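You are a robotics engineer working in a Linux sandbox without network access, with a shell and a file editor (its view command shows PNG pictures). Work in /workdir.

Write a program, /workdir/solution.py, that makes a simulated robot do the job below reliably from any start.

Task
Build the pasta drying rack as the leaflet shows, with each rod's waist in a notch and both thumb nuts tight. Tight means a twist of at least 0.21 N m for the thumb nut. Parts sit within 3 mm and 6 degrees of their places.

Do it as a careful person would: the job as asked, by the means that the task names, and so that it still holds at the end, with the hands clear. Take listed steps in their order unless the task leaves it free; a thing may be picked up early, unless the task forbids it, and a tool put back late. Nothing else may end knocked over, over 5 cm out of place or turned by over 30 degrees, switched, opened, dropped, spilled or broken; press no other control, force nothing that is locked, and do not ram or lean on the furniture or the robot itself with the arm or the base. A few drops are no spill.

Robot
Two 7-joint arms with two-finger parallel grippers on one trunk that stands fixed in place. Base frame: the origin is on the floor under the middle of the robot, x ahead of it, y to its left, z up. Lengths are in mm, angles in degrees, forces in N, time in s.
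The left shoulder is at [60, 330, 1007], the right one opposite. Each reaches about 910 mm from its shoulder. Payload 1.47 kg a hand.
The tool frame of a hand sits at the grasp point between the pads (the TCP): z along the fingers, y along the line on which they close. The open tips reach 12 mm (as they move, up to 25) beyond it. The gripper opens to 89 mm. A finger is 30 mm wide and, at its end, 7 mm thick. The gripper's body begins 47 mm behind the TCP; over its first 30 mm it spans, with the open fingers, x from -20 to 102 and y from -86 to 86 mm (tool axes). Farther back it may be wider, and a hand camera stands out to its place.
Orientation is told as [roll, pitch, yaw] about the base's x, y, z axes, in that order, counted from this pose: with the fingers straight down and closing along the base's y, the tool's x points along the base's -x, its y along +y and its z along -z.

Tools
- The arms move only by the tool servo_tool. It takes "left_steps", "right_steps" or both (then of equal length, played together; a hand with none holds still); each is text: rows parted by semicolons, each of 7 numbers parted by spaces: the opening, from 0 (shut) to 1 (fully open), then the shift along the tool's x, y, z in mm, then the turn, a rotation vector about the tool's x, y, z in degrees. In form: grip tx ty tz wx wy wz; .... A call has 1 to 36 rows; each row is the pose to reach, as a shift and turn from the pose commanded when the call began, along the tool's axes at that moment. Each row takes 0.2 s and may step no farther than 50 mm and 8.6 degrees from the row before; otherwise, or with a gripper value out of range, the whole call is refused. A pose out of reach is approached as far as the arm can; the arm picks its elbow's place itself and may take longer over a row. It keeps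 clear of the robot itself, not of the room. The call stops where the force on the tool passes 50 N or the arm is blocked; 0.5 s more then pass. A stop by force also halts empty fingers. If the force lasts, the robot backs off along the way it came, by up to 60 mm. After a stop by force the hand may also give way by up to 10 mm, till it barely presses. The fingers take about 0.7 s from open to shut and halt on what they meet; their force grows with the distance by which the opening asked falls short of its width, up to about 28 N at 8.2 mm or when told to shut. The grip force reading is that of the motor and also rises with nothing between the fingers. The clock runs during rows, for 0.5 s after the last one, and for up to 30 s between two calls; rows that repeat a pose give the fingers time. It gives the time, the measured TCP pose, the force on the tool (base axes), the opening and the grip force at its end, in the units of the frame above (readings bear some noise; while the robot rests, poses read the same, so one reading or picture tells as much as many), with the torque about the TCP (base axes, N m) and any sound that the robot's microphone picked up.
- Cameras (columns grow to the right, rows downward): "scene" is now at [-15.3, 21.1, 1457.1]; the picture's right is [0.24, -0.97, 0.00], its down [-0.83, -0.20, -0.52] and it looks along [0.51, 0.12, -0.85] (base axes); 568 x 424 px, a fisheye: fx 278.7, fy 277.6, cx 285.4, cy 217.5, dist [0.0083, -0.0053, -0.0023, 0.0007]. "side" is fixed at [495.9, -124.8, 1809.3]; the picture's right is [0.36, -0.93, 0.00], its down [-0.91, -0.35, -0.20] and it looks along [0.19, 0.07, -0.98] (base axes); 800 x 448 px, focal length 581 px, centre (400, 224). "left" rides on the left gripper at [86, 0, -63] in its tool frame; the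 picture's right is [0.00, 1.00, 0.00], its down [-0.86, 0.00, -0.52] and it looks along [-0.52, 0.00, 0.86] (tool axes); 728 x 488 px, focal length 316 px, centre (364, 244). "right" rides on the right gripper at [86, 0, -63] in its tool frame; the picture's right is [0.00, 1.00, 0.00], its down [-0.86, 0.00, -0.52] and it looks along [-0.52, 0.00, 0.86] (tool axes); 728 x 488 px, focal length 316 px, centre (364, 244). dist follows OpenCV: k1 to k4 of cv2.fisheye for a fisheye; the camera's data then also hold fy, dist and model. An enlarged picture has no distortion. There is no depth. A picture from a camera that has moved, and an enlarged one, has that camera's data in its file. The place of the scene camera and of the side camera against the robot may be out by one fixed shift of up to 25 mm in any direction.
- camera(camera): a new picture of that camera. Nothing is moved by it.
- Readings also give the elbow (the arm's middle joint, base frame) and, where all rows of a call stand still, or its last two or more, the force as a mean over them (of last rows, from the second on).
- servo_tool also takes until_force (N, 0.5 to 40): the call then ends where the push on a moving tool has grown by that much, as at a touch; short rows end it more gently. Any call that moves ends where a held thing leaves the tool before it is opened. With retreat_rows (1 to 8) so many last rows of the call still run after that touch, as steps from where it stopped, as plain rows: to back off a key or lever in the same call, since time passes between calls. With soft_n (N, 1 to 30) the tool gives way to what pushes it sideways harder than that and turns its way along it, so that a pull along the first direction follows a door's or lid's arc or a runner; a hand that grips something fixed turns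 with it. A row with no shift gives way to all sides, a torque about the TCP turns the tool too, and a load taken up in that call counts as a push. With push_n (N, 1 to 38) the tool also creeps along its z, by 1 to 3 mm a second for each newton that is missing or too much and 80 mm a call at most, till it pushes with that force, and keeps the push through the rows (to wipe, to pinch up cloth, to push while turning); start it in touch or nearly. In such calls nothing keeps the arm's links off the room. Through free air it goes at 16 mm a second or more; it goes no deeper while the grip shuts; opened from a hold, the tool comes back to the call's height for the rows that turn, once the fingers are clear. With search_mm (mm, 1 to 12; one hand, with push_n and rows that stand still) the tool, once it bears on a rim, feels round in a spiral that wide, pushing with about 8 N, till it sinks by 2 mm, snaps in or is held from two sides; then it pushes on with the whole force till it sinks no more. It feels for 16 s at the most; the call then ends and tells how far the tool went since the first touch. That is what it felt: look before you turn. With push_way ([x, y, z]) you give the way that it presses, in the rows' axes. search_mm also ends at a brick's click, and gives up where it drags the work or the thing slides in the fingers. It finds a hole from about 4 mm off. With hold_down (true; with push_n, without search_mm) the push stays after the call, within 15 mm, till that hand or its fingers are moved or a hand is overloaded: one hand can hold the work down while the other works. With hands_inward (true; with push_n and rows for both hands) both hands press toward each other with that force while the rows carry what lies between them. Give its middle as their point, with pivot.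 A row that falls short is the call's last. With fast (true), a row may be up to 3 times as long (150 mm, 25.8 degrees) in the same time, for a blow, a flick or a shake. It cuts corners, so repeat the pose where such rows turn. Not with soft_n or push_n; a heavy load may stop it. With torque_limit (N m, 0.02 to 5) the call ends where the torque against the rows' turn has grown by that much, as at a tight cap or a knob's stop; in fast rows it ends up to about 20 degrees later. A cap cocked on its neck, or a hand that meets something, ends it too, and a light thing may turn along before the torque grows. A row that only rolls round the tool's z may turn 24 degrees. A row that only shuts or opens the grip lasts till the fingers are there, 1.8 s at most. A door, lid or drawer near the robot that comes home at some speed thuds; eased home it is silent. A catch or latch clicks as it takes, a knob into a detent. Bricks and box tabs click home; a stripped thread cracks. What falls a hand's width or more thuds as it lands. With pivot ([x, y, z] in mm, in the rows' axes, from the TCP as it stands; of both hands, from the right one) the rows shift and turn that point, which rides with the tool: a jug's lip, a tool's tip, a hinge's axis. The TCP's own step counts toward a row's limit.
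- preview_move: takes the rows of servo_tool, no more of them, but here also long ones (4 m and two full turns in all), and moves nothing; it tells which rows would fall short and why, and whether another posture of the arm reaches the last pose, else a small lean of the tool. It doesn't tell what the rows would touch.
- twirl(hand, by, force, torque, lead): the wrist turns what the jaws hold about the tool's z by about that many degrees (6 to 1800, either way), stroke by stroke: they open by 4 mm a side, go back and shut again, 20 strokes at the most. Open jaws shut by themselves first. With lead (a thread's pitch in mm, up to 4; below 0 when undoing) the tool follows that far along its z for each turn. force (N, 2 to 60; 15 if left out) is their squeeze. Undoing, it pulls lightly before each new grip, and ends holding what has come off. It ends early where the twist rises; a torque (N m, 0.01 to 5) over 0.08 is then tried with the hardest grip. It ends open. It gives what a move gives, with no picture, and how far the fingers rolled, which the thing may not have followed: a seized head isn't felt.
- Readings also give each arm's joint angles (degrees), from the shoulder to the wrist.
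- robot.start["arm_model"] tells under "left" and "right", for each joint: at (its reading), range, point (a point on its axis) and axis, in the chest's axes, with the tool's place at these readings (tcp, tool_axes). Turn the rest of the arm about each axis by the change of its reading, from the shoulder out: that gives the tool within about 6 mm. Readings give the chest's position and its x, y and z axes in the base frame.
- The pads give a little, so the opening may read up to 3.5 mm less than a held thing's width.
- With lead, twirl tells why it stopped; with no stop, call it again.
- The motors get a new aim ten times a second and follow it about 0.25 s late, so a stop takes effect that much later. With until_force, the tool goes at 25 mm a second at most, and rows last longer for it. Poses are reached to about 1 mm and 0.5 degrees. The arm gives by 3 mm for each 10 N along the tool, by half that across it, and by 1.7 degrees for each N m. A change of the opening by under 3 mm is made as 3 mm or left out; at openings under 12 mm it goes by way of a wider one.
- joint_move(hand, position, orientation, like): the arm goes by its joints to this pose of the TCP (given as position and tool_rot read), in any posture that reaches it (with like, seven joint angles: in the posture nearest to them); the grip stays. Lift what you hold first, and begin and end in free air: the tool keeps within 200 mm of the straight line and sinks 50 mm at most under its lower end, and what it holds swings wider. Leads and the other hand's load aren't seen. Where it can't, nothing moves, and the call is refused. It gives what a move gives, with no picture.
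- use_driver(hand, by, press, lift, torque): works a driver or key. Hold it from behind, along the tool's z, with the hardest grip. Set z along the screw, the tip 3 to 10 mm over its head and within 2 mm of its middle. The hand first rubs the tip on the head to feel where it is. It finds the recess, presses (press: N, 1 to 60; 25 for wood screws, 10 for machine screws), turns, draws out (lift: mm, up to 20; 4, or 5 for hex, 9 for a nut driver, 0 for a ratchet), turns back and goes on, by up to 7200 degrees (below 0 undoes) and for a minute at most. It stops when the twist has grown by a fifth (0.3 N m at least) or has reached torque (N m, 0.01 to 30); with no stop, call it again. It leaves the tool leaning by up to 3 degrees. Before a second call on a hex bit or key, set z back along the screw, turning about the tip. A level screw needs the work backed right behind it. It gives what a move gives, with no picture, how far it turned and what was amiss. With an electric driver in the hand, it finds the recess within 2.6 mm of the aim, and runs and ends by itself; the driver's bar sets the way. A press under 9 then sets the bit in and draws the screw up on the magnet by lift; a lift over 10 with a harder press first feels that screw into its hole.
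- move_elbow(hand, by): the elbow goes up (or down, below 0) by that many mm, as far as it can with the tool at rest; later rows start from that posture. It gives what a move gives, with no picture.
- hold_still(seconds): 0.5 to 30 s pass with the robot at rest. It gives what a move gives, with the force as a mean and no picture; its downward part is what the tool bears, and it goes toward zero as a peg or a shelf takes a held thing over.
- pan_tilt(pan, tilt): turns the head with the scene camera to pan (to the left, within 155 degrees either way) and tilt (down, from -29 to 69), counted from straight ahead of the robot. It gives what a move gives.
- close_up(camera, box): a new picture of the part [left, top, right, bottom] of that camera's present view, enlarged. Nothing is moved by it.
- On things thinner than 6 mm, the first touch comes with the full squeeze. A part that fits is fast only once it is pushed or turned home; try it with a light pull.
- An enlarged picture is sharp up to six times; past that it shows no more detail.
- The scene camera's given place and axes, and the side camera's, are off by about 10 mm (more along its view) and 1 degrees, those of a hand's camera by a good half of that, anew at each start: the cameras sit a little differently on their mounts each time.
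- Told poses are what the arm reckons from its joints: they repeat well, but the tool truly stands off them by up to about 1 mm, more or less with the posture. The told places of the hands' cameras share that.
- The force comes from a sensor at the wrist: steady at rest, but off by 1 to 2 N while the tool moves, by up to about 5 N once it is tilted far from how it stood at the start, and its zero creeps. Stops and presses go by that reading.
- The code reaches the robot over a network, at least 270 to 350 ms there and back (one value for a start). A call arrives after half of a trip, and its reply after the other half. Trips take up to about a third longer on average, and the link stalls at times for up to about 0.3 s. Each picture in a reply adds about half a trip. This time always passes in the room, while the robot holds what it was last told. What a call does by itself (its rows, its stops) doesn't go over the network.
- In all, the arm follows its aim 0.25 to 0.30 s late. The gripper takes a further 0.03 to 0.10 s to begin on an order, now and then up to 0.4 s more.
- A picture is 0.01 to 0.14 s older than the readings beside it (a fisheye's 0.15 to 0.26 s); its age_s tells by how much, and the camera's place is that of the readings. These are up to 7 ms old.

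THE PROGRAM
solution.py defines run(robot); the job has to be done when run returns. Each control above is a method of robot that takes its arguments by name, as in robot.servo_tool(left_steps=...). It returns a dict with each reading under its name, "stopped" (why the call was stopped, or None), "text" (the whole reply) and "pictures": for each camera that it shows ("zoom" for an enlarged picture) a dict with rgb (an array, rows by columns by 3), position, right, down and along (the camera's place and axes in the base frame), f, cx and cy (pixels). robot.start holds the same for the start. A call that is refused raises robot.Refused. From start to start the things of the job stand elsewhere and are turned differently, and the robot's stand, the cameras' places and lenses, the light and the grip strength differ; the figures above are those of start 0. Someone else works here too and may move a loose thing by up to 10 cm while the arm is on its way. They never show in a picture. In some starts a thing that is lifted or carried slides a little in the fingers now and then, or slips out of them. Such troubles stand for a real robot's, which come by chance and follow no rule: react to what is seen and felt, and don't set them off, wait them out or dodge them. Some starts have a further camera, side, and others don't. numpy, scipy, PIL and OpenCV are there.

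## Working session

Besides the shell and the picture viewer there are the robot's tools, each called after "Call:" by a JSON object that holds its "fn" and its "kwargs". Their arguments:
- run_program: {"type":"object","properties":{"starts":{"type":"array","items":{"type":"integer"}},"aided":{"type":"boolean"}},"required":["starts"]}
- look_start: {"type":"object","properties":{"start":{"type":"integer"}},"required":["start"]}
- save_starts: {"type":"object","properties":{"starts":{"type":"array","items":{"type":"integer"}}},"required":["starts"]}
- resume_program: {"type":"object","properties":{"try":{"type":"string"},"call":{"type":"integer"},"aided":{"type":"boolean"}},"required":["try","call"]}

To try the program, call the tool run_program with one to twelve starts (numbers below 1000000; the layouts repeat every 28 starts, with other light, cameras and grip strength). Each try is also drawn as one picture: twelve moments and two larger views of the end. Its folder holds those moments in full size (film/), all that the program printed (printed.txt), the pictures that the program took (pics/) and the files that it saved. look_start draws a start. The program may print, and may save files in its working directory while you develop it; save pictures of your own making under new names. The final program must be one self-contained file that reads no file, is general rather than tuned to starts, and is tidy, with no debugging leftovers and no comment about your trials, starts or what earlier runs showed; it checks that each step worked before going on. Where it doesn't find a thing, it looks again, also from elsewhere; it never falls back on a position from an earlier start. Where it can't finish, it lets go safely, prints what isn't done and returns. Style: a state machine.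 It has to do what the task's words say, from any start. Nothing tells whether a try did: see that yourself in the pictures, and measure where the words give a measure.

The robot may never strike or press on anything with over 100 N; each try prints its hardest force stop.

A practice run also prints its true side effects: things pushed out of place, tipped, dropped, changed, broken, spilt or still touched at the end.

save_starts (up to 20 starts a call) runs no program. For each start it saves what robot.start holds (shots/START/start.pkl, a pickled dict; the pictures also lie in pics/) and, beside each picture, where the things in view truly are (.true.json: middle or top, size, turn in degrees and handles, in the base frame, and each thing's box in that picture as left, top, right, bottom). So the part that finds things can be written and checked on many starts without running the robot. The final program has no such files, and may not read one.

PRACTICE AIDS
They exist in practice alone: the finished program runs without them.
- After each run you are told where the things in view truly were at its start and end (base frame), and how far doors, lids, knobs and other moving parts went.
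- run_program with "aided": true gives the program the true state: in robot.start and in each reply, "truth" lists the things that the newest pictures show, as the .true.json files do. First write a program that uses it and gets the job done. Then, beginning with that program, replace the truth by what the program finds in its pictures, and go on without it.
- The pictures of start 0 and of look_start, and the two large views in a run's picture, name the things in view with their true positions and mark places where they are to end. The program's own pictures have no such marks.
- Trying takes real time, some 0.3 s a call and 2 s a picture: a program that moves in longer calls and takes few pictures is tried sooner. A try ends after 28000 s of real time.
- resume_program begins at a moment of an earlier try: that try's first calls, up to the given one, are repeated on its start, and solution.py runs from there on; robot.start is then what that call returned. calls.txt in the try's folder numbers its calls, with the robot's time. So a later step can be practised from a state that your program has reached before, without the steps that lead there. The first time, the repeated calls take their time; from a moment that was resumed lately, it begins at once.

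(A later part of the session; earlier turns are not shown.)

View /workdir/v/o.png

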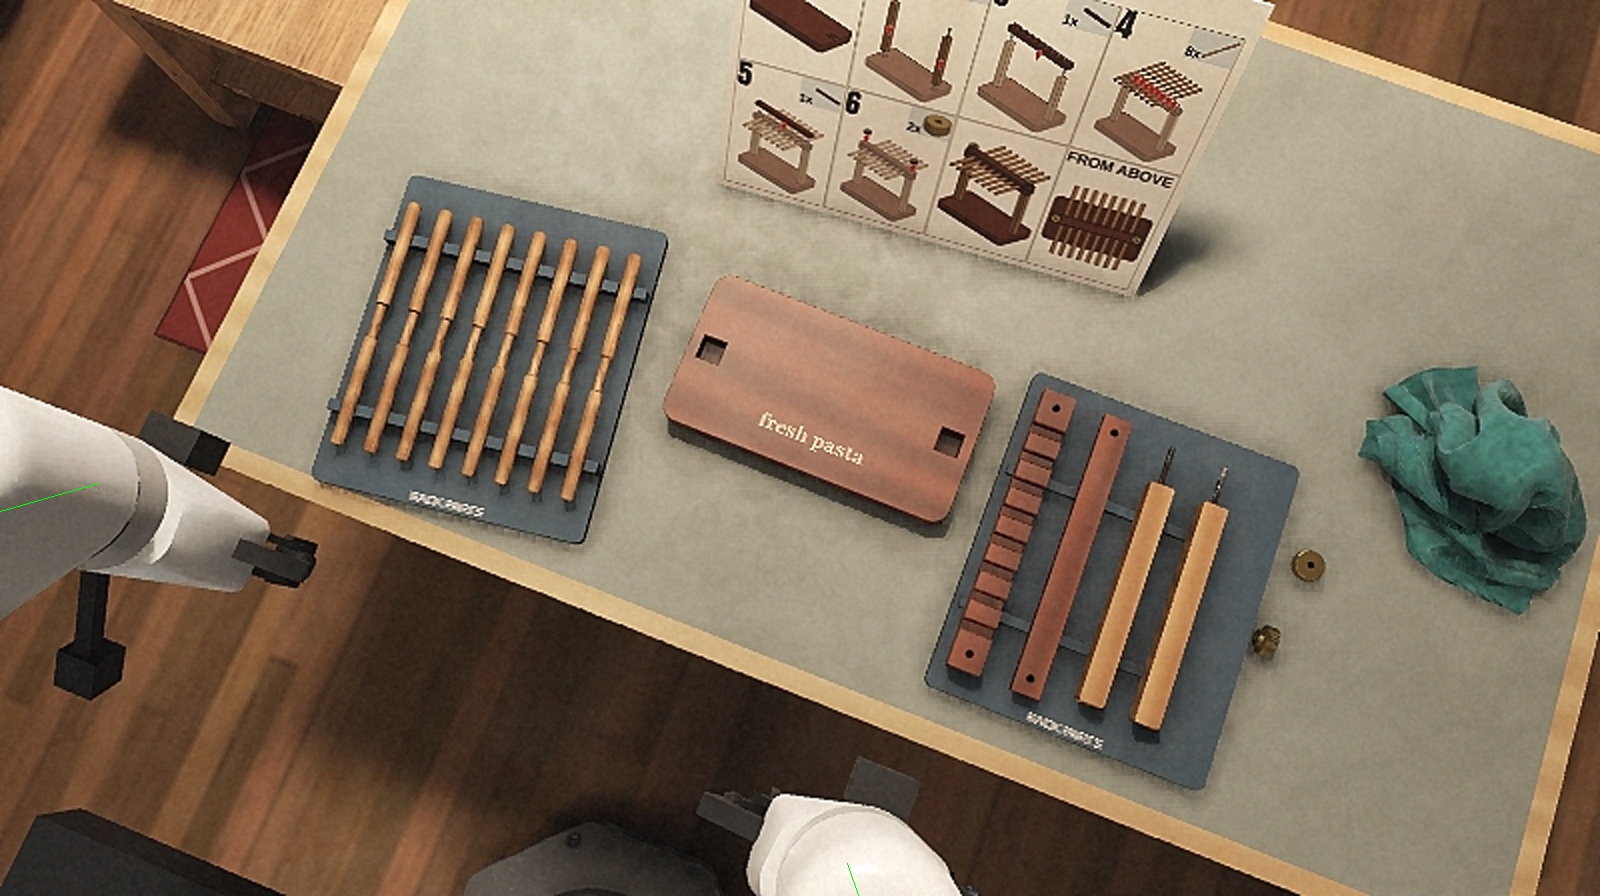

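```bash
cd /workdir; ls; wc -l src/*.py; cat build.sh
```

```text
ba.pkl
build.sh
dev.py
dev_core.py
ed.py
fing_lines.npy
lg.sh
mont.py
old
pics
runs
shots
snap.py
solution.py
src
start0
suffix.py
t1.py
t10.py
t11.py
t12.out
t12.py
t12a.out
t12b.out
t12w.py
t13.py
t14.py
t15.py
t16.py
t17.py
t2.py
t20.py
t21.py
t22.py
t23.py
t24.py
t25.py
t26.py
t27.py
t28.py
t29.py
t3.py
t30.py
t31.py
t32.py
t33.py
t34.py
t35.py
t36.py
t37.py
t38.py
t4.py
t5.py
t6.py
t7.py
t8.py
t9.py
tab.py
v
vv.py
x1.py
x2.py
x3.py
x4.py
x5.py
x6.py
x7.py
   181 src/a_geometry.py
   187 src/b_shapes.py
   347 src/c_vision.py
   263 src/d_world.py
   480 src/e_arm.py
   335 src/f_plan.py
   301 src/g_job.py
    97 src/old_a.py
   113 src/old_b.py
  2304 total
#!/bin/bash
# build.sh [final] | [EXP=file.py] build.sh dev [RESUME_PKL] [STOP_LAMBDA]
cd /workdir
cat src/[a-h]_*.py > solution.py
if [ "$1" = dev ]; then
  cat suffix.py >> solution.py
  if [ -n "$2" ]; then echo "RESUME = '/workdir/$2'" >> solution.py; else echo "RESUME = None" >> solution.py; fi
  echo "STOP = ${3:-None}" >> solution.py
  if [ -n "$EXP" ]; then cat $EXP >> solution.py; fi
fi
python3 -c "import ast;ast.parse(open('solution.py').read())" && wc -l solution.py
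```

```bash
cd /workdir; cat src/a_*.py src/b_*.py src/c_*.py
```

```text
"""Builds the pasta drying rack: posts, beam, rods, clamp rail and thumb nuts, in the leaflet's order.

The hands' cameras find the parts by fitting their known edges to the pictures. A planner picks a hand,
a grasp and a free path for each part, and sets a part down anew where no grasp leads to its place.
A state machine runs the steps, checks each one, and surveys the table again after any setback.
Lengths are in mm, angles in degrees, and poses are 4x4 matrices in the robot's base frame.
"""

from collections import namedtuple
from contextlib import suppress
from itertools import chain, islice, product

import cv2
import numpy as np
from scipy.spatial.transform import Rotation

X, Y, Z = np.eye(3)
SAME = np.eye(4)


class Setback(Exception):
    """A step did not work."""


# ================================================================ geometry

def length(vectors):
    return np.linalg.norm(vectors, axis=-1)


def dot(a, b):
    return np.sum(a * b, axis=-1)


def unit(vectors):
    return vectors / np.maximum(length(vectors), 1e-9)[..., None]


def across(vectors, axes):
    """The direction of each vector once its share along the axis is taken away."""
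    return unit(vectors - dot(vectors, axes)[..., None] * axes)


def angle_between(a, b):
    return np.degrees(np.arccos(np.clip(dot(unit(a), unit(b)), -1, 1)))


def bearing(vectors):
    return np.degrees(np.arctan2(vectors[..., 1], vectors[..., 0]))


def wrap(degrees, period=360.0):
    return (degrees + period / 2) % period - period / 2


def ramp(value, zero, one):
    return np.clip((value - zero) / (one - zero), 0, 1)


def shift(vectors):
    poses = np.tile(SAME, np.shape(vectors)[:-1] + (1, 1))
    poses[..., :3, 3] = vectors
    return poses


def spin(vectors):
    """The poses of rotation vectors."""
    poses = np.tile(SAME, np.shape(vectors)[:-1] + (1, 1))
    turns = Rotation.from_rotvec(np.reshape(vectors, (-1, 3)), degrees=True)
    poses[..., :3, :3] = turns.as_matrix().reshape(poses[..., :3, :3].shape)
    return poses


def turn(axis, degrees):
    return spin(np.multiply.outer(degrees, axis))


def rotation_vector(poses):
    return Rotation.from_matrix(poses[..., :3, :3]).as_rotvec(degrees=True)


def frame(x, z, origin=(0, 0, 0)):
    """The pose with this x axis, and with its z axis as near to the given one as can be."""
    x = unit(np.asarray(x, float))
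    z = across(np.asarray(z, float), x)
    pose = shift(origin)
    pose[:3, :3] = np.stack([x, np.cross(z, x), z], 1)
    return pose


def inverse(poses):
    return np.linalg.inv(poses)


def place(poses):
    return poses[..., :3, 3]


def axis(poses, index):
    return poses[..., :3, index]


def carry(pose, points):
    return points @ pose[:3, :3].T + pose[:3, 3]


def is_near(pose, other, distance, angle):
    error = inverse(pose) @ other
    return length(place(error)) < distance and length(rotation_vector(error)) < angle


def between(start, end, shares):
    """The poses at so much of the straight way from one pose to another."""
    change = inverse(start) @ end
    return start @ shift(shares * place(change)) @ spin(shares * rotation_vector(change))


class Boxes:
    """A set of boxes, by the poses of their middles and their half sizes."""

    FAR = 40.0

    def __init__(self, poses=(), halves=()):
        self.poses, self.halves = np.reshape(poses, (-1, 4, 4)), np.reshape(halves, (-1, 3))

    @staticmethod
    def spanning(*spans):
        """Boxes from their ranges along x, y and z."""
        spans = np.array(spans, float)
        return Boxes(shift(spans.mean(2)), np.abs(np.diff(spans)) / 2)

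    def __add__(self, other):
        return Boxes(np.concatenate([self.poses, other.poses]), np.concatenate([self.halves, other.halves]))

    def at(self, poses):
        """A copy of the set at each of the poses."""
        poses = np.reshape(poses, (-1, 1, 4, 4))
        return Boxes(poses @ self.poses, np.tile(self.halves, (len(poses), 1)))

    def grown(self, margin):
        return Boxes(self.poses, self.halves + margin)

    def corners(self):
        signs = np.array(list(product((-1, 1), repeat=3)))
        local = signs * self.halves[:, None]
        return np.einsum("nij,nkj->nki", self.poses[:, :3, :3], local) + place(self.poses)[:, None]

    def extents(self):
        return np.einsum("nij,nj->ni", np.abs(self.poses[:, :3, :3]), self.halves)

    def gaps(self, other):
        """Each box's gap to another set, by separating axes: below zero where they overlap, FAR at most."""
        apart = np.abs(place(self.poses)[:, None] - place(other.poses)) - self.extents()[:, None] - other.extents()
        i, j = np.nonzero(apart.max(2) < self.FAR)
        back = self.poses[i, :3, :3].transpose(0, 2, 1)
        r = back @ other.poses[j, :3, :3]
        t = np.einsum("nij,nj->ni", back, place(other.poses)[j] - place(self.poses)[i])
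        size, a, b = np.abs(r), self.halves[i], other.halves[j]
        one, two = [1, 2, 0], [2, 0, 1]
        own_faces = np.abs(t) - a - np.einsum("nij,nj->ni", size, b)
        other_faces = np.abs(np.einsum("nij,ni->nj", r, t)) - b - np.einsum("nij,ni->nj", size, a)
        edges = (np.abs(t[:, two, None] * r[:, one] - t[:, one, None] * r[:, two])
                 - a[:, one, None] * size[:, two] - a[:, two, None] * size[:, one]
                 - b[:, None, one] * size[:, :, two] - b[:, None, two] * size[:, :, one] - 1e-3)
        edges /= np.sqrt(np.maximum(1 - r ** 2, 1e-12))
        gaps = np.full(len(self.poses), self.FAR)
        np.minimum.at(gaps, i, np.hstack([own_faces, other_faces, edges.reshape(-1, 9), apart[i, j]]).max(1))
        return gaps

    def gap(self, other):
        return self.gaps(other).min()

    def hide(self, eye, points):
        """Which of the points these boxes hide from the eye."""
        turns = self.poses[:, :3, :3]
        start = np.einsum("nji,nj->ni", turns, eye - place(self.poses))[:, None]
        rays = (points - eye) @ turns
        rays[np.abs(rays) < 1e-6] = 1e-6
        first, second = (-self.halves[:, None] - start) / rays, (self.halves[:, None] - start) / rays
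        enter, leave = np.minimum(first, second).max(2), np.maximum(first, second).min(2)
        return ((enter < leave) & (leave > 0) & (enter < 1)).any(0)


# ================================================================ the shapes of things

TABLE_TOP = 740.0
STUD_OFFSET = 118.0     # from the rack's middle to a mortise, a stud or a hole
MORTISE_HALF = 11.55
MORTISE_DEPTH = 22.0
STUD_TIP = 142.5        # from the middle of a post's wood
NUT_RUN = 6.0           # how far a nut runs down its stud
HOLES = np.outer((-STUD_OFFSET, STUD_OFFSET), X)
NOTCHES = 27.0 * (np.arange(8) - 3.5)

# An edge is a set of samples. Each is a row of its point, its tangent, the normals of its two faces, and the radius
# of the surface there: none at a sharp edge, while a rounded one shows only as an outline.


def line_edge(start, end, normal_a, normal_b, radius=0.0, spacing=3.0):
    start, end = np.array(start, float), np.array(end, float)
    count = max(2, int(length(end - start) / spacing))
    points = start + np.outer((np.arange(count) + 0.5) / count, end - start)
    return np.hstack([points, np.tile(np.r_[unit(end - start), unit(normal_a), unit(normal_b), radius], (count, 1))])


def rectangle_edges(x_range, y_range, z, face=1, wall=1, trim=1.0, spacing=3.0):
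    """The rim of a level rectangle: face is -1 for an underside, wall is -1 for an opening."""
    (x0, x1), (y0, y1) = x_range, y_range
    edges = []
    for sign, x, y in ((-1, x0, y0), (1, x1, y1)):
        edges.append(line_edge((x0 + trim, y, z), (x1 - trim, y, z), face * Z, wall * sign * Y, 0, spacing))
        edges.append(line_edge((x, y0 + trim, z), (x, y1 - trim, z), face * Z, wall * sign * X, 0, spacing / 2))
    return edges


def spokes(along, count, phase=0.0):
    return turn(along, (np.arange(count) + phase) * 360 / count)[:, :3, :3] @ np.roll(along, 1)


def ring_edge(centre, facing, radius, wall=1.0, count=24):
    """The rim of a disc, or with wall below 0 of a hole. The nearer wall is to 0, the less it shows from behind."""
    out = spokes(facing, count)
    return np.hstack([centre + radius * out, np.cross(facing, out), np.tile(facing, (count, 1)),
                      wall * out + np.sqrt(1 - wall ** 2) * facing, np.zeros((count, 1))])


def cylinder_edges(along, span, radius, spacing=3.0, sides=36):
    return [line_edge(span[0] * along + radius * out, span[1] * along + radius * out, before, after, radius, spacing)
            for out, before, after in zip(*(spokes(along, sides, phase) for phase in (0, -0.5, 0.5)))]


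class Shape:
    """A kind of thing. Its x axis runs along it; the z axis of a nut, beam or rail points up in the rack."""

    def __init__(self, name, material, half, edges, extra=(), symmetries=(SAME,)):
        self.name, self.material, self.half = name, material, np.array(half, float)
        self.edges = np.vstack(edges)
        self.boxes = Boxes.spanning([(-h, h) for h in half], *extra)
        self.symmetries = np.reshape(symmetries, (-1, 4, 4))
        steps = [np.linspace(-0.6 * h, 0.6 * h, 3 + int(h / 10)) for h in half[:2]]
        self.core = np.array([(x, y, 0) for x, y in product(*steps)])


def base_shape():
    edges = rectangle_edges((-140, 140), (-75, 75), 14, trim=20, spacing=5)
    for x in (-STUD_OFFSET, STUD_OFFSET):
        edges += rectangle_edges((x - MORTISE_HALF, x + MORTISE_HALF), (-MORTISE_HALF, MORTISE_HALF), 14,
                                 wall=-1, trim=2, spacing=2)
    return Shape("base", "dark", (140, 75, 14), edges)


def board_shape(name, ridges, y_range, top):
    edges = rectangle_edges((-155, 155), (-130, 130), 6, trim=12, spacing=8)
    return Shape(name, "board", (155, 130, 6), edges, [((x - 5, x + 5), y_range, (6, top)) for x in ridges])


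def post_shape():
    edges = []
    for a, b in ((Y, Z), (Z, -Y), (-Y, -Z), (-Z, Y)):
        edges.append(line_edge(11 * (a + b) - 98 * X, 11 * (a + b) + 101 * X, a, b))
        edges.append(line_edge(11 * a - 9 * b + 102.5 * X, 11 * a + 9 * b + 102.5 * X, a, X, spacing=1.5))
        edges.append(line_edge(11 * a - 8 * b - 100.5 * X, 11 * a + 8 * b - 100.5 * X, a, a - X, spacing=2))
        edges.append(line_edge(9 * a - 8 * b - 102.5 * X, 9 * a + 8 * b - 102.5 * X, a - X, -X, spacing=2))
    stud = ((102.5, STUD_TIP), (-3, 3), (-3, 3))
    return Shape("post", "light", (102.5, 11, 11), edges, [stud], turn(X, np.arange(4) * 90))


def hole_edges(half_height):
    return [ring_edge(hole + half_height * up, up, 3.7, -0.2) for hole in HOLES for up in (Z, -Z)]


def beam_shape():
    edges = rectangle_edges((-133, 133), (-15, 15), -10, face=-1) + hole_edges(10)
    for start, end in zip(np.r_[-133, NOTCHES + 6.0], np.r_[NOTCHES - 6.0, 133]):
        edges += rectangle_edges((start, end), (-15, 15), 10, trim=1.5)
    return Shape("beam", "dark", (133, 15, 10), edges, symmetries=turn(Z, [0, 180]))


def rail_shape():
    edges = hole_edges(6)
    for face in (1, -1):
        edges += rectangle_edges((-133, 133), (-13, 13), 6 * face, face)
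    return Shape("rail", "dark", (133, 13, 6), edges, symmetries=turn(Z, [[0], [180]]) @ turn(X, [0, 180]))


def rod_shape():
    """Its outline darkens toward the rim, and so shows a little thinner than it is."""
    edges = cylinder_edges(X, (-15, 15), 3.7)
    for way in (X, -X):
        edges += cylinder_edges(way, (19, 117), 5.7, spacing=4)
        edges += [ring_edge(120 * way, way, 5.0), ring_edge(18 * way, -way, 6.0)]
    return Shape("rod", "light", (120, 6, 6), edges,
                 symmetries=turn(Z, [[0], [180]]) @ turn(X, np.arange(-40, 41, 10)))


def nut_shape():
    """The origin is the middle of the knurl; the collar is below it."""
    edges = cylinder_edges(Z, (-5, 5), 13.7, spacing=1.5)
    edges += [ring_edge(5.4 * Z, Z, 13.3, count=48), ring_edge(-5.4 * Z, -Z, 13.3, count=48),
              ring_edge(-9.8 * Z, -Z, 7.8, 0.6), ring_edge(6 * Z, Z, 3.1, -0.2), ring_edge(-10 * Z, -Z, 3.1, -0.2)]
    collar = ((-8, 8), (-8, 8), (-10, -6))
    return Shape("nut", "brass", (14, 14, 6), edges, [collar], turn(Z, np.arange(24) * 15))


BASE, POST, BEAM, RAIL, ROD, NUT = base_shape(), post_shape(), beam_shape(), rail_shape(), rod_shape(), nut_shape()
STUD_END = Shape("stud", "steel", (0.5, 2, 2), [ring_edge(0 * X, X, 2.1, count=32)])
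FRAME_BOARD = board_shape("frame board", (-75, 55), (-82, 125), 14)
ROD_BOARD = board_shape("rod board", (-85, 85), (-129, 129), 22)


class Thing:
    def __init__(self, shape, pose):
        self.shape, self.pose = shape, pose
        self.examined = False   # whether it has been looked at from close by where it lies

    def boxes(self):
        return self.shape.boxes.at(self.pose)


def boxes_of(things):
    return sum((thing.boxes() for thing in things), Boxes())


# ================================================================ the gripper's shape

FULL_OPENING = 88.7
FINGER_HALF = 16.0
CAMERA_MOUNT = shift((86, 0, -63)) @ frame(Y, (-0.5173, 0, 0.8558))


def fingertip(opening):
    """How far the fingertips reach beyond the TCP."""
    return np.sqrt(55.0 ** 2 - (opening / 2 - 8.9) ** 2) - 30.0


def finger_boxes(opening):
    y, z = opening / 2, fingertip(opening)
    pieces = ((FINGER_HALF, 0, 7, 38, 0), (9, 7, 14, 40, 15), (19, 3, 30, 75, 39))
    return Boxes.spanning(*[((-half, half), (side * (y + inner), side * (y + outer)), (z - back, z - front))
                            for half, inner, outer, back, front in pieces for side in (-1, 1)])


def body_boxes(opening):
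    links = max(opening / 2 + 42, 60)
    return Boxes.spanning(((-20, 20), (-links, links), (-100, -47)),
                          ((-40, 40), (-45, 45), (-170, -80)),
                          ((-58, -40), (-18, 18), (-130, -80)),
                          ((-47, 47), (-47, 47), (-250, -170)))


CAMERA_BOX = Boxes.spanning(((40, 104), (-25, 25), (-115, -45)))


def open_fingers_shape():
    """The outline of the open fingers as their camera sees it, in the tool frame."""
    lines = (((16.4, -51.1, -6.9), (16.6, -50.88, 5.98)), ((8.54, -57.96, -24.41), (8.65, -57.75, -4.56)),
             ((15.99, -50.39, 8.97), (15.49, -46.57, 9.46)), ((9.86, -44.38, 9.86), (-10.3, -44.33, 9.73)),
             ((-14.09, -44.32, 5.53), (-14.09, -44.29, -24.3)))
    edges = []
    for line, side in product(lines, (1, -1)):
        start, end = np.array(line) * (1, side, 1)
        eye = across(place(CAMERA_MOUNT) - start, unit(end - start))
        out = side * np.cross(eye, unit(end - start))
        edges.append(line_edge(start, end, out + eye, out - eye, 0.01, length(end - start) / 12))
    return Shape("fingers", "black", (16, 58, 12), edges)


OPEN_FINGERS = open_fingers_shape()


# ================================================================ vision

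def sample(image, pixels, smooth=cv2.INTER_LINEAR):
    pixels = pixels.astype(np.float32)
    return cv2.remap(image, pixels[..., 0], pixels[..., 1], smooth, borderMode=cv2.BORDER_REPLICATE)
< truncated lines 376-448 >
...each):
        points = carry(pose, shape.edges[:, :3])
        tangent, face_a, face_b = (shape.edges[:, i:i + 3] @ pose[:3, :3].T for i in (3, 6, 9))
        eye = place(view.pose) - points
        front_a, front_b = dot(eye, face_a) > 0, dot(eye, face_b) > 0
        outline = front_a != front_b
        shown = outline | (front_a & (shape.edges[:, 12] == 0))
        shown[shown] = view.sees(points[shown], others)
        self.count = int(shown.sum())
        if not self.count:
            return
        self.points, tangent, face_a, face_b, outline, front_a = (
            column[shown] for column in (points, tangent, face_a, face_b, outline, front_a))
        self.crosswise = (np.abs(shape.edges[shown, 3]) < 0.5) & (shape is not NUT)

        # The normal in the picture points off the thing at an outline, and off the upper face at an inner edge.
        a_first = (face_a[:, 2] >= face_b[:, 2])[:, None]
        inner = across(np.where(a_first, face_b, face_a), np.where(a_first, face_a, face_b))
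        outward = np.where(outline[:, None], face_a + face_b, inner)
        self.pixels = view.project(self.points)
        normal = unit(view.project(self.points + 0.1 * tangent) - self.pixels) @ ((0, 1), (-1, 0))
        normal *= np.sign(dot(view.project(self.points + 0.1 * outward) - self.pixels, normal))[:, None]

        # A round surface moves with its axis, so its apparent thickness tells nothing of its distance.
        self.points -= shape.edges[shown, 12:] * unit(face_a + face_b)
        local = view.local(self.points)
        slope = np.c_[normal, -dot(normal, local[:, :2]) / local[:, 2]] * view.focal / local[:, 2:]
        self.slopes = slope @ view.pose[:3, :3].T

        self.reach = float(np.clip(reach * view.focal / np.median(local[:, 2]), 2.5, 40))
        steps = np.arange(-self.reach - 3, self.reach + 3.1, 0.5)
        profile = self.pixels[:, None] + steps[:, None] * normal[:, None]
        colour = sample(view.image, profile, cv2.INTER_CUBIC)
        material = sample(view.resembles(shape.material), profile)
        change = length(colour[:, 2:] - colour[:, :-2])
        before, here, after = change[:, 3:-5], change[:, 4:-4], change[:, 5:-3]
        self.offsets = steps[5:-5] + 0.25 * (after - before) / np.maximum(2 * here - before - after, 1e-3)
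        brighter = colour[:, 1:-9].sum(2) > colour[:, 9:-1].sum(2)
        sense = np.where(outline[:, None], 1 - 0.6 * material[:, 9:-1], np.where(brighter, 1.0, 0.4))
        peak = (here > before) & (here >= after)
        self.strengths = peak * here ** 2 / (here ** 2 + 10.0 ** 2) * (0.05 + 0.95 * material[:, 1:-9]) * sense

    def slopes_in(self, basis):
        """How many pixels each sample moves for each mm and degree along and about the axes of basis."""
        turning = np.radians(np.cross(self.points - place(basis), self.slopes))
        return np.hstack([self.slopes @ basis[:3, :3], turning @ basis[:3, :3]])

    def pull(self, moved, spread):
        """Where the edges near each sample draw it once it has moved so far, and how surely."""
        weights = self.strengths * np.exp(-0.5 * ((self.offsets - moved[:, None]) / spread) ** 2)
        total = weights.sum(1)
        return dot(weights, self.offsets) / (total + 1e-9), total / (total + 0.15)

    def support(self):
        return self.pull(np.zeros(self.count), 0.9)[1]


def settle(evidence, slopes, freedom, so_far):
    """The step of the unknowns that best lays the samples on edges, trusting nearer edges more and more."""
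    stiffness = np.diag(1 / np.array(freedom, float) ** 2)
    share = min(1.0, 10 * len(freedom) / max(sum(e.count for e in evidence), 1))
    step = np.zeros(len(freedom))
    for narrowed in np.linspace(0, 1, 8):
        matrix, vector = stiffness.copy(), -stiffness @ so_far
        for e, slope in zip(evidence, slopes):
            spread = (e.reach / 2) ** (1 - narrowed) * 0.6 ** narrowed
            aim, sureness = e.pull(slope @ step, spread)
            weighted = slope.T * sureness * share / min(spread, 2.0) ** 2
            matrix += weighted @ slope
            vector += weighted @ aim
        step = np.linalg.solve(matrix, vector)
    return step


def nudge(basis, amounts):
    """The move of so much shift and turn along and about the axes of basis."""
    return basis @ shift(amounts[:3]) @ spin(amounts[3:]) @ inverse(basis)


def fit(views, things, freedom, others=Boxes(), reach=8.0, basis=None):
    """The move that lays the things' edges, all together, on those in the views.

    freedom tells how far the move may go along and about the axes of basis, reach how far off an edge may be.
    """
    basis = shift(np.mean([place(thing.pose) for thing in things], 0)) if basis is None else basis
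    total = np.zeros(6)
    for radius in (reach, reach / 3, 0, 0):
        move = nudge(basis, total)
        evidence = [EdgeEvidence(view, thing.shape, move @ thing.pose,
                                 others + boxes_of(t for t in things if t is not thing).at(move), radius)
                    for view in views for thing in things]
        evidence = [e for e in evidence if e.count]
        total += settle(evidence, [e.slopes_in(basis) for e in evidence], freedom, total)
    return nudge(basis, total)


def likeness(views, thing, others=Boxes()):
    """How well the views show the thing at its pose, from 0 to 1, by its edges and its material."""
    support, cover = [], []
    core = carry(thing.pose, thing.shape.core)
    for view in views:
        evidence = EdgeEvidence(view, thing.shape, thing.pose, others, 0)
        if evidence.count:
            support += list(evidence.support())
        seen = core[view.sees(core, others)]
        if len(seen):
            cover += list(sample(view.resembles(thing.shape.material), view.project(seen)[None])[0])
    if len(support) < 12:
        return 0.0
    return float(np.mean(support) / 0.85 * (ramp(np.mean(cover), 0.1, 0.6) if cover else 1))


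def agreement(view, thing, others):
    """Ranks poses of one thing. Its cross edges add up, so that a pose gains nothing by hiding them."""
    evidence = EdgeEvidence(view, thing.shape, thing.pose, others, 0)
    if evidence.count < 12 or evidence.crosswise.all():
        return 0.0
    return evidence.support()[~evidence.crosswise].mean() + evidence.support()[evidence.crosswise].sum() / 80


def camera_mount(pictures, white):
    """Where a camera truly sits on its hand, from the outline of the open fingers: what is dark in every picture."""
    view = View(dict(pictures[0], rgb=np.max([picture["rgb"] for picture in pictures], 0)), CAMERA_MOUNT, white)
    black = cv2.GaussianBlur(view.materials["black"], (0, 0), 3)
    points, out = OPEN_FINGERS.edges[::2, :3], unit(OPEN_FINGERS.edges[::2, 6:9] + OPEN_FINGERS.edges[::2, 9:12])
    offsets = np.array(list(product(np.arange(-18, 18.1, 1.5), repeat=3)))[:, None]
    inside, outside = (sample(black, view.project(points + way * out + offsets)).mean(1) for way in (-1.5, 1.5))
    fingers = Thing(OPEN_FINGERS, shift(offsets[np.argmax(inside - outside), 0]))
    for reach in (3.0, 1.0):
        fingers.pose = fit([view], [fingers], (10, 10, 10, 1, 1, 1), reach=reach, basis=CAMERA_MOUNT) @ fingers.pose
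    evidence = EdgeEvidence(view, OPEN_FINGERS, fingers.pose, Boxes(), 0)
    if evidence.support().mean() < 0.5:
        raise Setback("a camera does not show its fingers clearly")
    return inverse(fingers.pose) @ CAMERA_MOUNT


class Chart:
    """The table as seen from straight above, put together from several views."""

    CELL = 2.0
    POINTS = np.stack(np.meshgrid(np.arange(420, 1000, CELL), np.arange(-1000, 650, CELL), [0.0], indexing="ij"),
                      -1)[:, :, 0]

    def __init__(self, views):
        self.views = views

    def layer(self, materials, height, known=Boxes()):
        """How much each cell at that height looks like one of the materials, and whether any view shows the cell."""
        points = self.POINTS + height * Z
        total, weight = np.zeros(points.shape[:2], np.float32), np.zeros(points.shape[:2], np.float32)
        for view in self.views:
            pixels = view.project(points)
            hidden = view.covered(view.in_the_way + known)
            hidden[-60:] = 1
            shown = view.within(points) * (1 - sample(hidden, pixels)) * unit(place(view.pose) - points)[..., 2] ** 4
            total += shown * sample(np.max([view.materials[name] for name in materials], 0), pixels)
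            weight += shown
        return total / np.maximum(weight, 1e-6), weight > 1e-3

    def candidates(self, shape, height, known, region, count):
        """The level poses, best first, at which the shape's material fills its outline and ends there."""
        value, shown = self.layer([shape.material, "glare"], height, known)
        if shape is NUT:    # the table's wooden edge has the same colour, but runs on
            value -= np.max([cv2.morphologyEx(value, cv2.MORPH_OPEN, np.ones(run)) for run in ((1, 35), (35, 1))], 0)
        value = np.where(shown, value, 0.3).astype(np.float32)
        span = int((np.hypot(*shape.half[:2]) + 12) / self.CELL)
        grid = np.stack(np.meshgrid(*[np.arange(-span, span + 1) * self.CELL] * 2, indexing="ij"), -1)
        best, best_yaw = np.full(value.shape, -1, np.float32), np.zeros(value.shape)
        for yaw in [0] if shape is NUT else np.arange(-90, 90, 3.0 if shape.half[1] < 50 else 5.0):
            along, aside = np.moveaxis(np.abs(grid @ turn(Z, yaw)[:2, :2]) - shape.half[:2], 2, 0)
            beyond = length(grid) - 13 if shape is NUT else np.maximum(along, aside)
            inside, around = ramp(beyond, 1, -1), ramp(beyond, 2, 4) * ramp(beyond, 11, 9)
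            score = cv2.filter2D(value, -1, (inside / inside.sum() - 0.8 * around / around.sum()).astype(np.float32))
            best_yaw[score > best] = yaw
            best = np.maximum(best, score)
        peaks = np.argwhere((best == cv2.dilate(best, np.ones((9, 9)))) & (best > 0.3) & region)
        poses = []
        for i, j in sorted(peaks, key=lambda cell: -best[tuple(cell)]):
            pose = shift(self.POINTS[i, j] + height * Z) @ turn(Z, best_yaw[i, j])
            if not any((np.abs(place(inverse(other) @ pose)[:2]) < shape.half[:2] + 2).all() for other in poses):
                poses.append(pose)
        return poses[:count]


def levelled(pose, limit):
    """The pose with its axes set truly level and upright, if they are that near to it; else None."""
    nearest = np.argmax(np.abs(pose[2, :3]))
    up = axis(pose, nearest) * np.sign(pose[2, nearest])
    tilt = angle_between(up, Z)
    if tilt > limit:
        return None
    return nudge(shift(place(pose)), np.r_[0, 0, 0, unit(np.cross(up, Z)) * tilt]) @ pose


def tidied(shape, pose):
    """The same pose of a round thing, turned about its own axis so that its y axis is level."""
    if shape is ROD:
        return frame(axis(pose, 0), Z if abs(pose[2, 0]) < 0.99 else X, place(pose))
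    if shape is NUT:
        up = axis(pose, 2)
        return frame(across(Z if abs(up[2]) < 0.999 else X, up), up, place(pose))
    return pose


def locate(views, thing, others, reach=10.0):
    """Fits a thing at rest to the views, level if it nearly is, and tells how well it shows."""
    tilt = 15 if thing.shape is NUT else 4
    pose = fit(views, [thing], (reach, reach, reach, tilt, tilt, tilt), others, reach) @ thing.pose
    thing.pose = tidied(thing.shape, pose)
    level = levelled(thing.pose, 8.0 if thing.shape is NUT else 1.5)
    if level is not None:
        thing.pose = level
        thing.pose = tidied(thing.shape, fit(views, [thing], (2, 2, 2, .001, .001, 2), others, 1.5) @ level)
    return likeness(views, thing, others)


def relocate(views, thing, others):
    """Fits a thing whose height and slant are known, and tells how well the last view shows it near where it was."""
    move = fit(views, [thing], (6, 6, .5, .2, .2, 3), others, 6)
    before, thing.pose = thing.pose, tidied(thing.shape, move @ thing.pose)
    return likeness(views[-1:], thing, others) * (length(place(thing.pose) - place(before)) < 12)


def stud_contrast(views, pose):
    """How much the line on which a post at this pose has its stud stands out from both its sides."""
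    points = carry(pose, np.array([[(x, y, 0) for y in (-6, -1.5, 0, 1.5, 6)] for x in range(110, 140, 3)]))
    contrasts = [0.0]
    for view in views:
        if view.sees(points.reshape(-1, 3), Boxes()).all():
            colours = sample(view.image, view.project(points))
            from_sides = np.minimum(length(colours - colours[:, :1]), length(colours - colours[:, -1:]))
            contrasts.append(np.median(from_sides.max(1)))
    return sum(contrasts) / len(contrasts)


def brass_cover(view, spots, turns):
    """How well a nut's silhouette would be filled with brass and end there, for each turn and each spot."""
    middle, circle = spots.mean(0), spokes(Z, 16)
    pieces = [np.vstack([radius * circle + z * Z for z in ends]) for radius, ends in ((14, (-5, 5)), (8, (-10, 0)))]
    centre, scale = view.project(middle), 1.5 * view.local(middle)[2] / view.focal      # in cells of 2/3 mm
    brass = cv2.morphologyEx(np.maximum(view.materials["brass"], view.materials["glare"]), cv2.MORPH_CLOSE, None)
    brass = sample(brass, centre + np.stack(np.meshgrid(*[np.arange(-70, 71)] * 2), -1) / scale) - 0.5
    covers = []
    for turned in turns:
        mask = np.zeros((71, 71), np.float32)
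        for piece in pieces:
            outline = (view.project(middle + piece @ turned[:3, :3].T) - centre) * scale + 35
            cv2.fillConvexPoly(mask, cv2.convexHull((16 * outline).astype(np.int32)), 1.0, shift=4)
        around = cv2.dilate(mask, None, iterations=4) - mask
        cover = cv2.filter2D(brass, -1, mask / mask.sum() - around / around.sum())
        covers.append(sample(cover, (view.project(spots) - centre)[None] * scale + 70)[0])
    return np.array(covers)


def locate_nut(views, nut, others):
    """Fits a nut in the ways of lying that best suit its silhouette, keeps the best and tells how well that shows."""
    views = [view for view in views if view.within(place(nut.pose))] or views
    spots = place(nut.pose) + np.array(list(product(np.arange(-15, 15.1, 1.2), repeat=3)))
    turns = np.concatenate([turn(Y, [0, 180])] + [turn(Z, np.arange(0, 360, 20)) @ turn(Y, tilt)
                                                  for tilt in np.arange(1, 8) * 22.5])
    cover = sum(brass_cover(view, spots, turns) for view in views)
    trials = [Thing(NUT, shift(spots[np.argmax(cover[way])]) @ turns[way])
              for way in {0, 1, *np.argsort(-cover.max(1))[:10]}]
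    scores = [locate(views, trial, others, 3.0) for trial in trials]
    covers = [np.mean([brass_cover(view, place(t.pose)[None], [t.pose]) for view in views]) for t in trials]
    best = np.argmax(np.add(scores, covers))
    nut.pose = trials[best].pose
    return scores[best]
```

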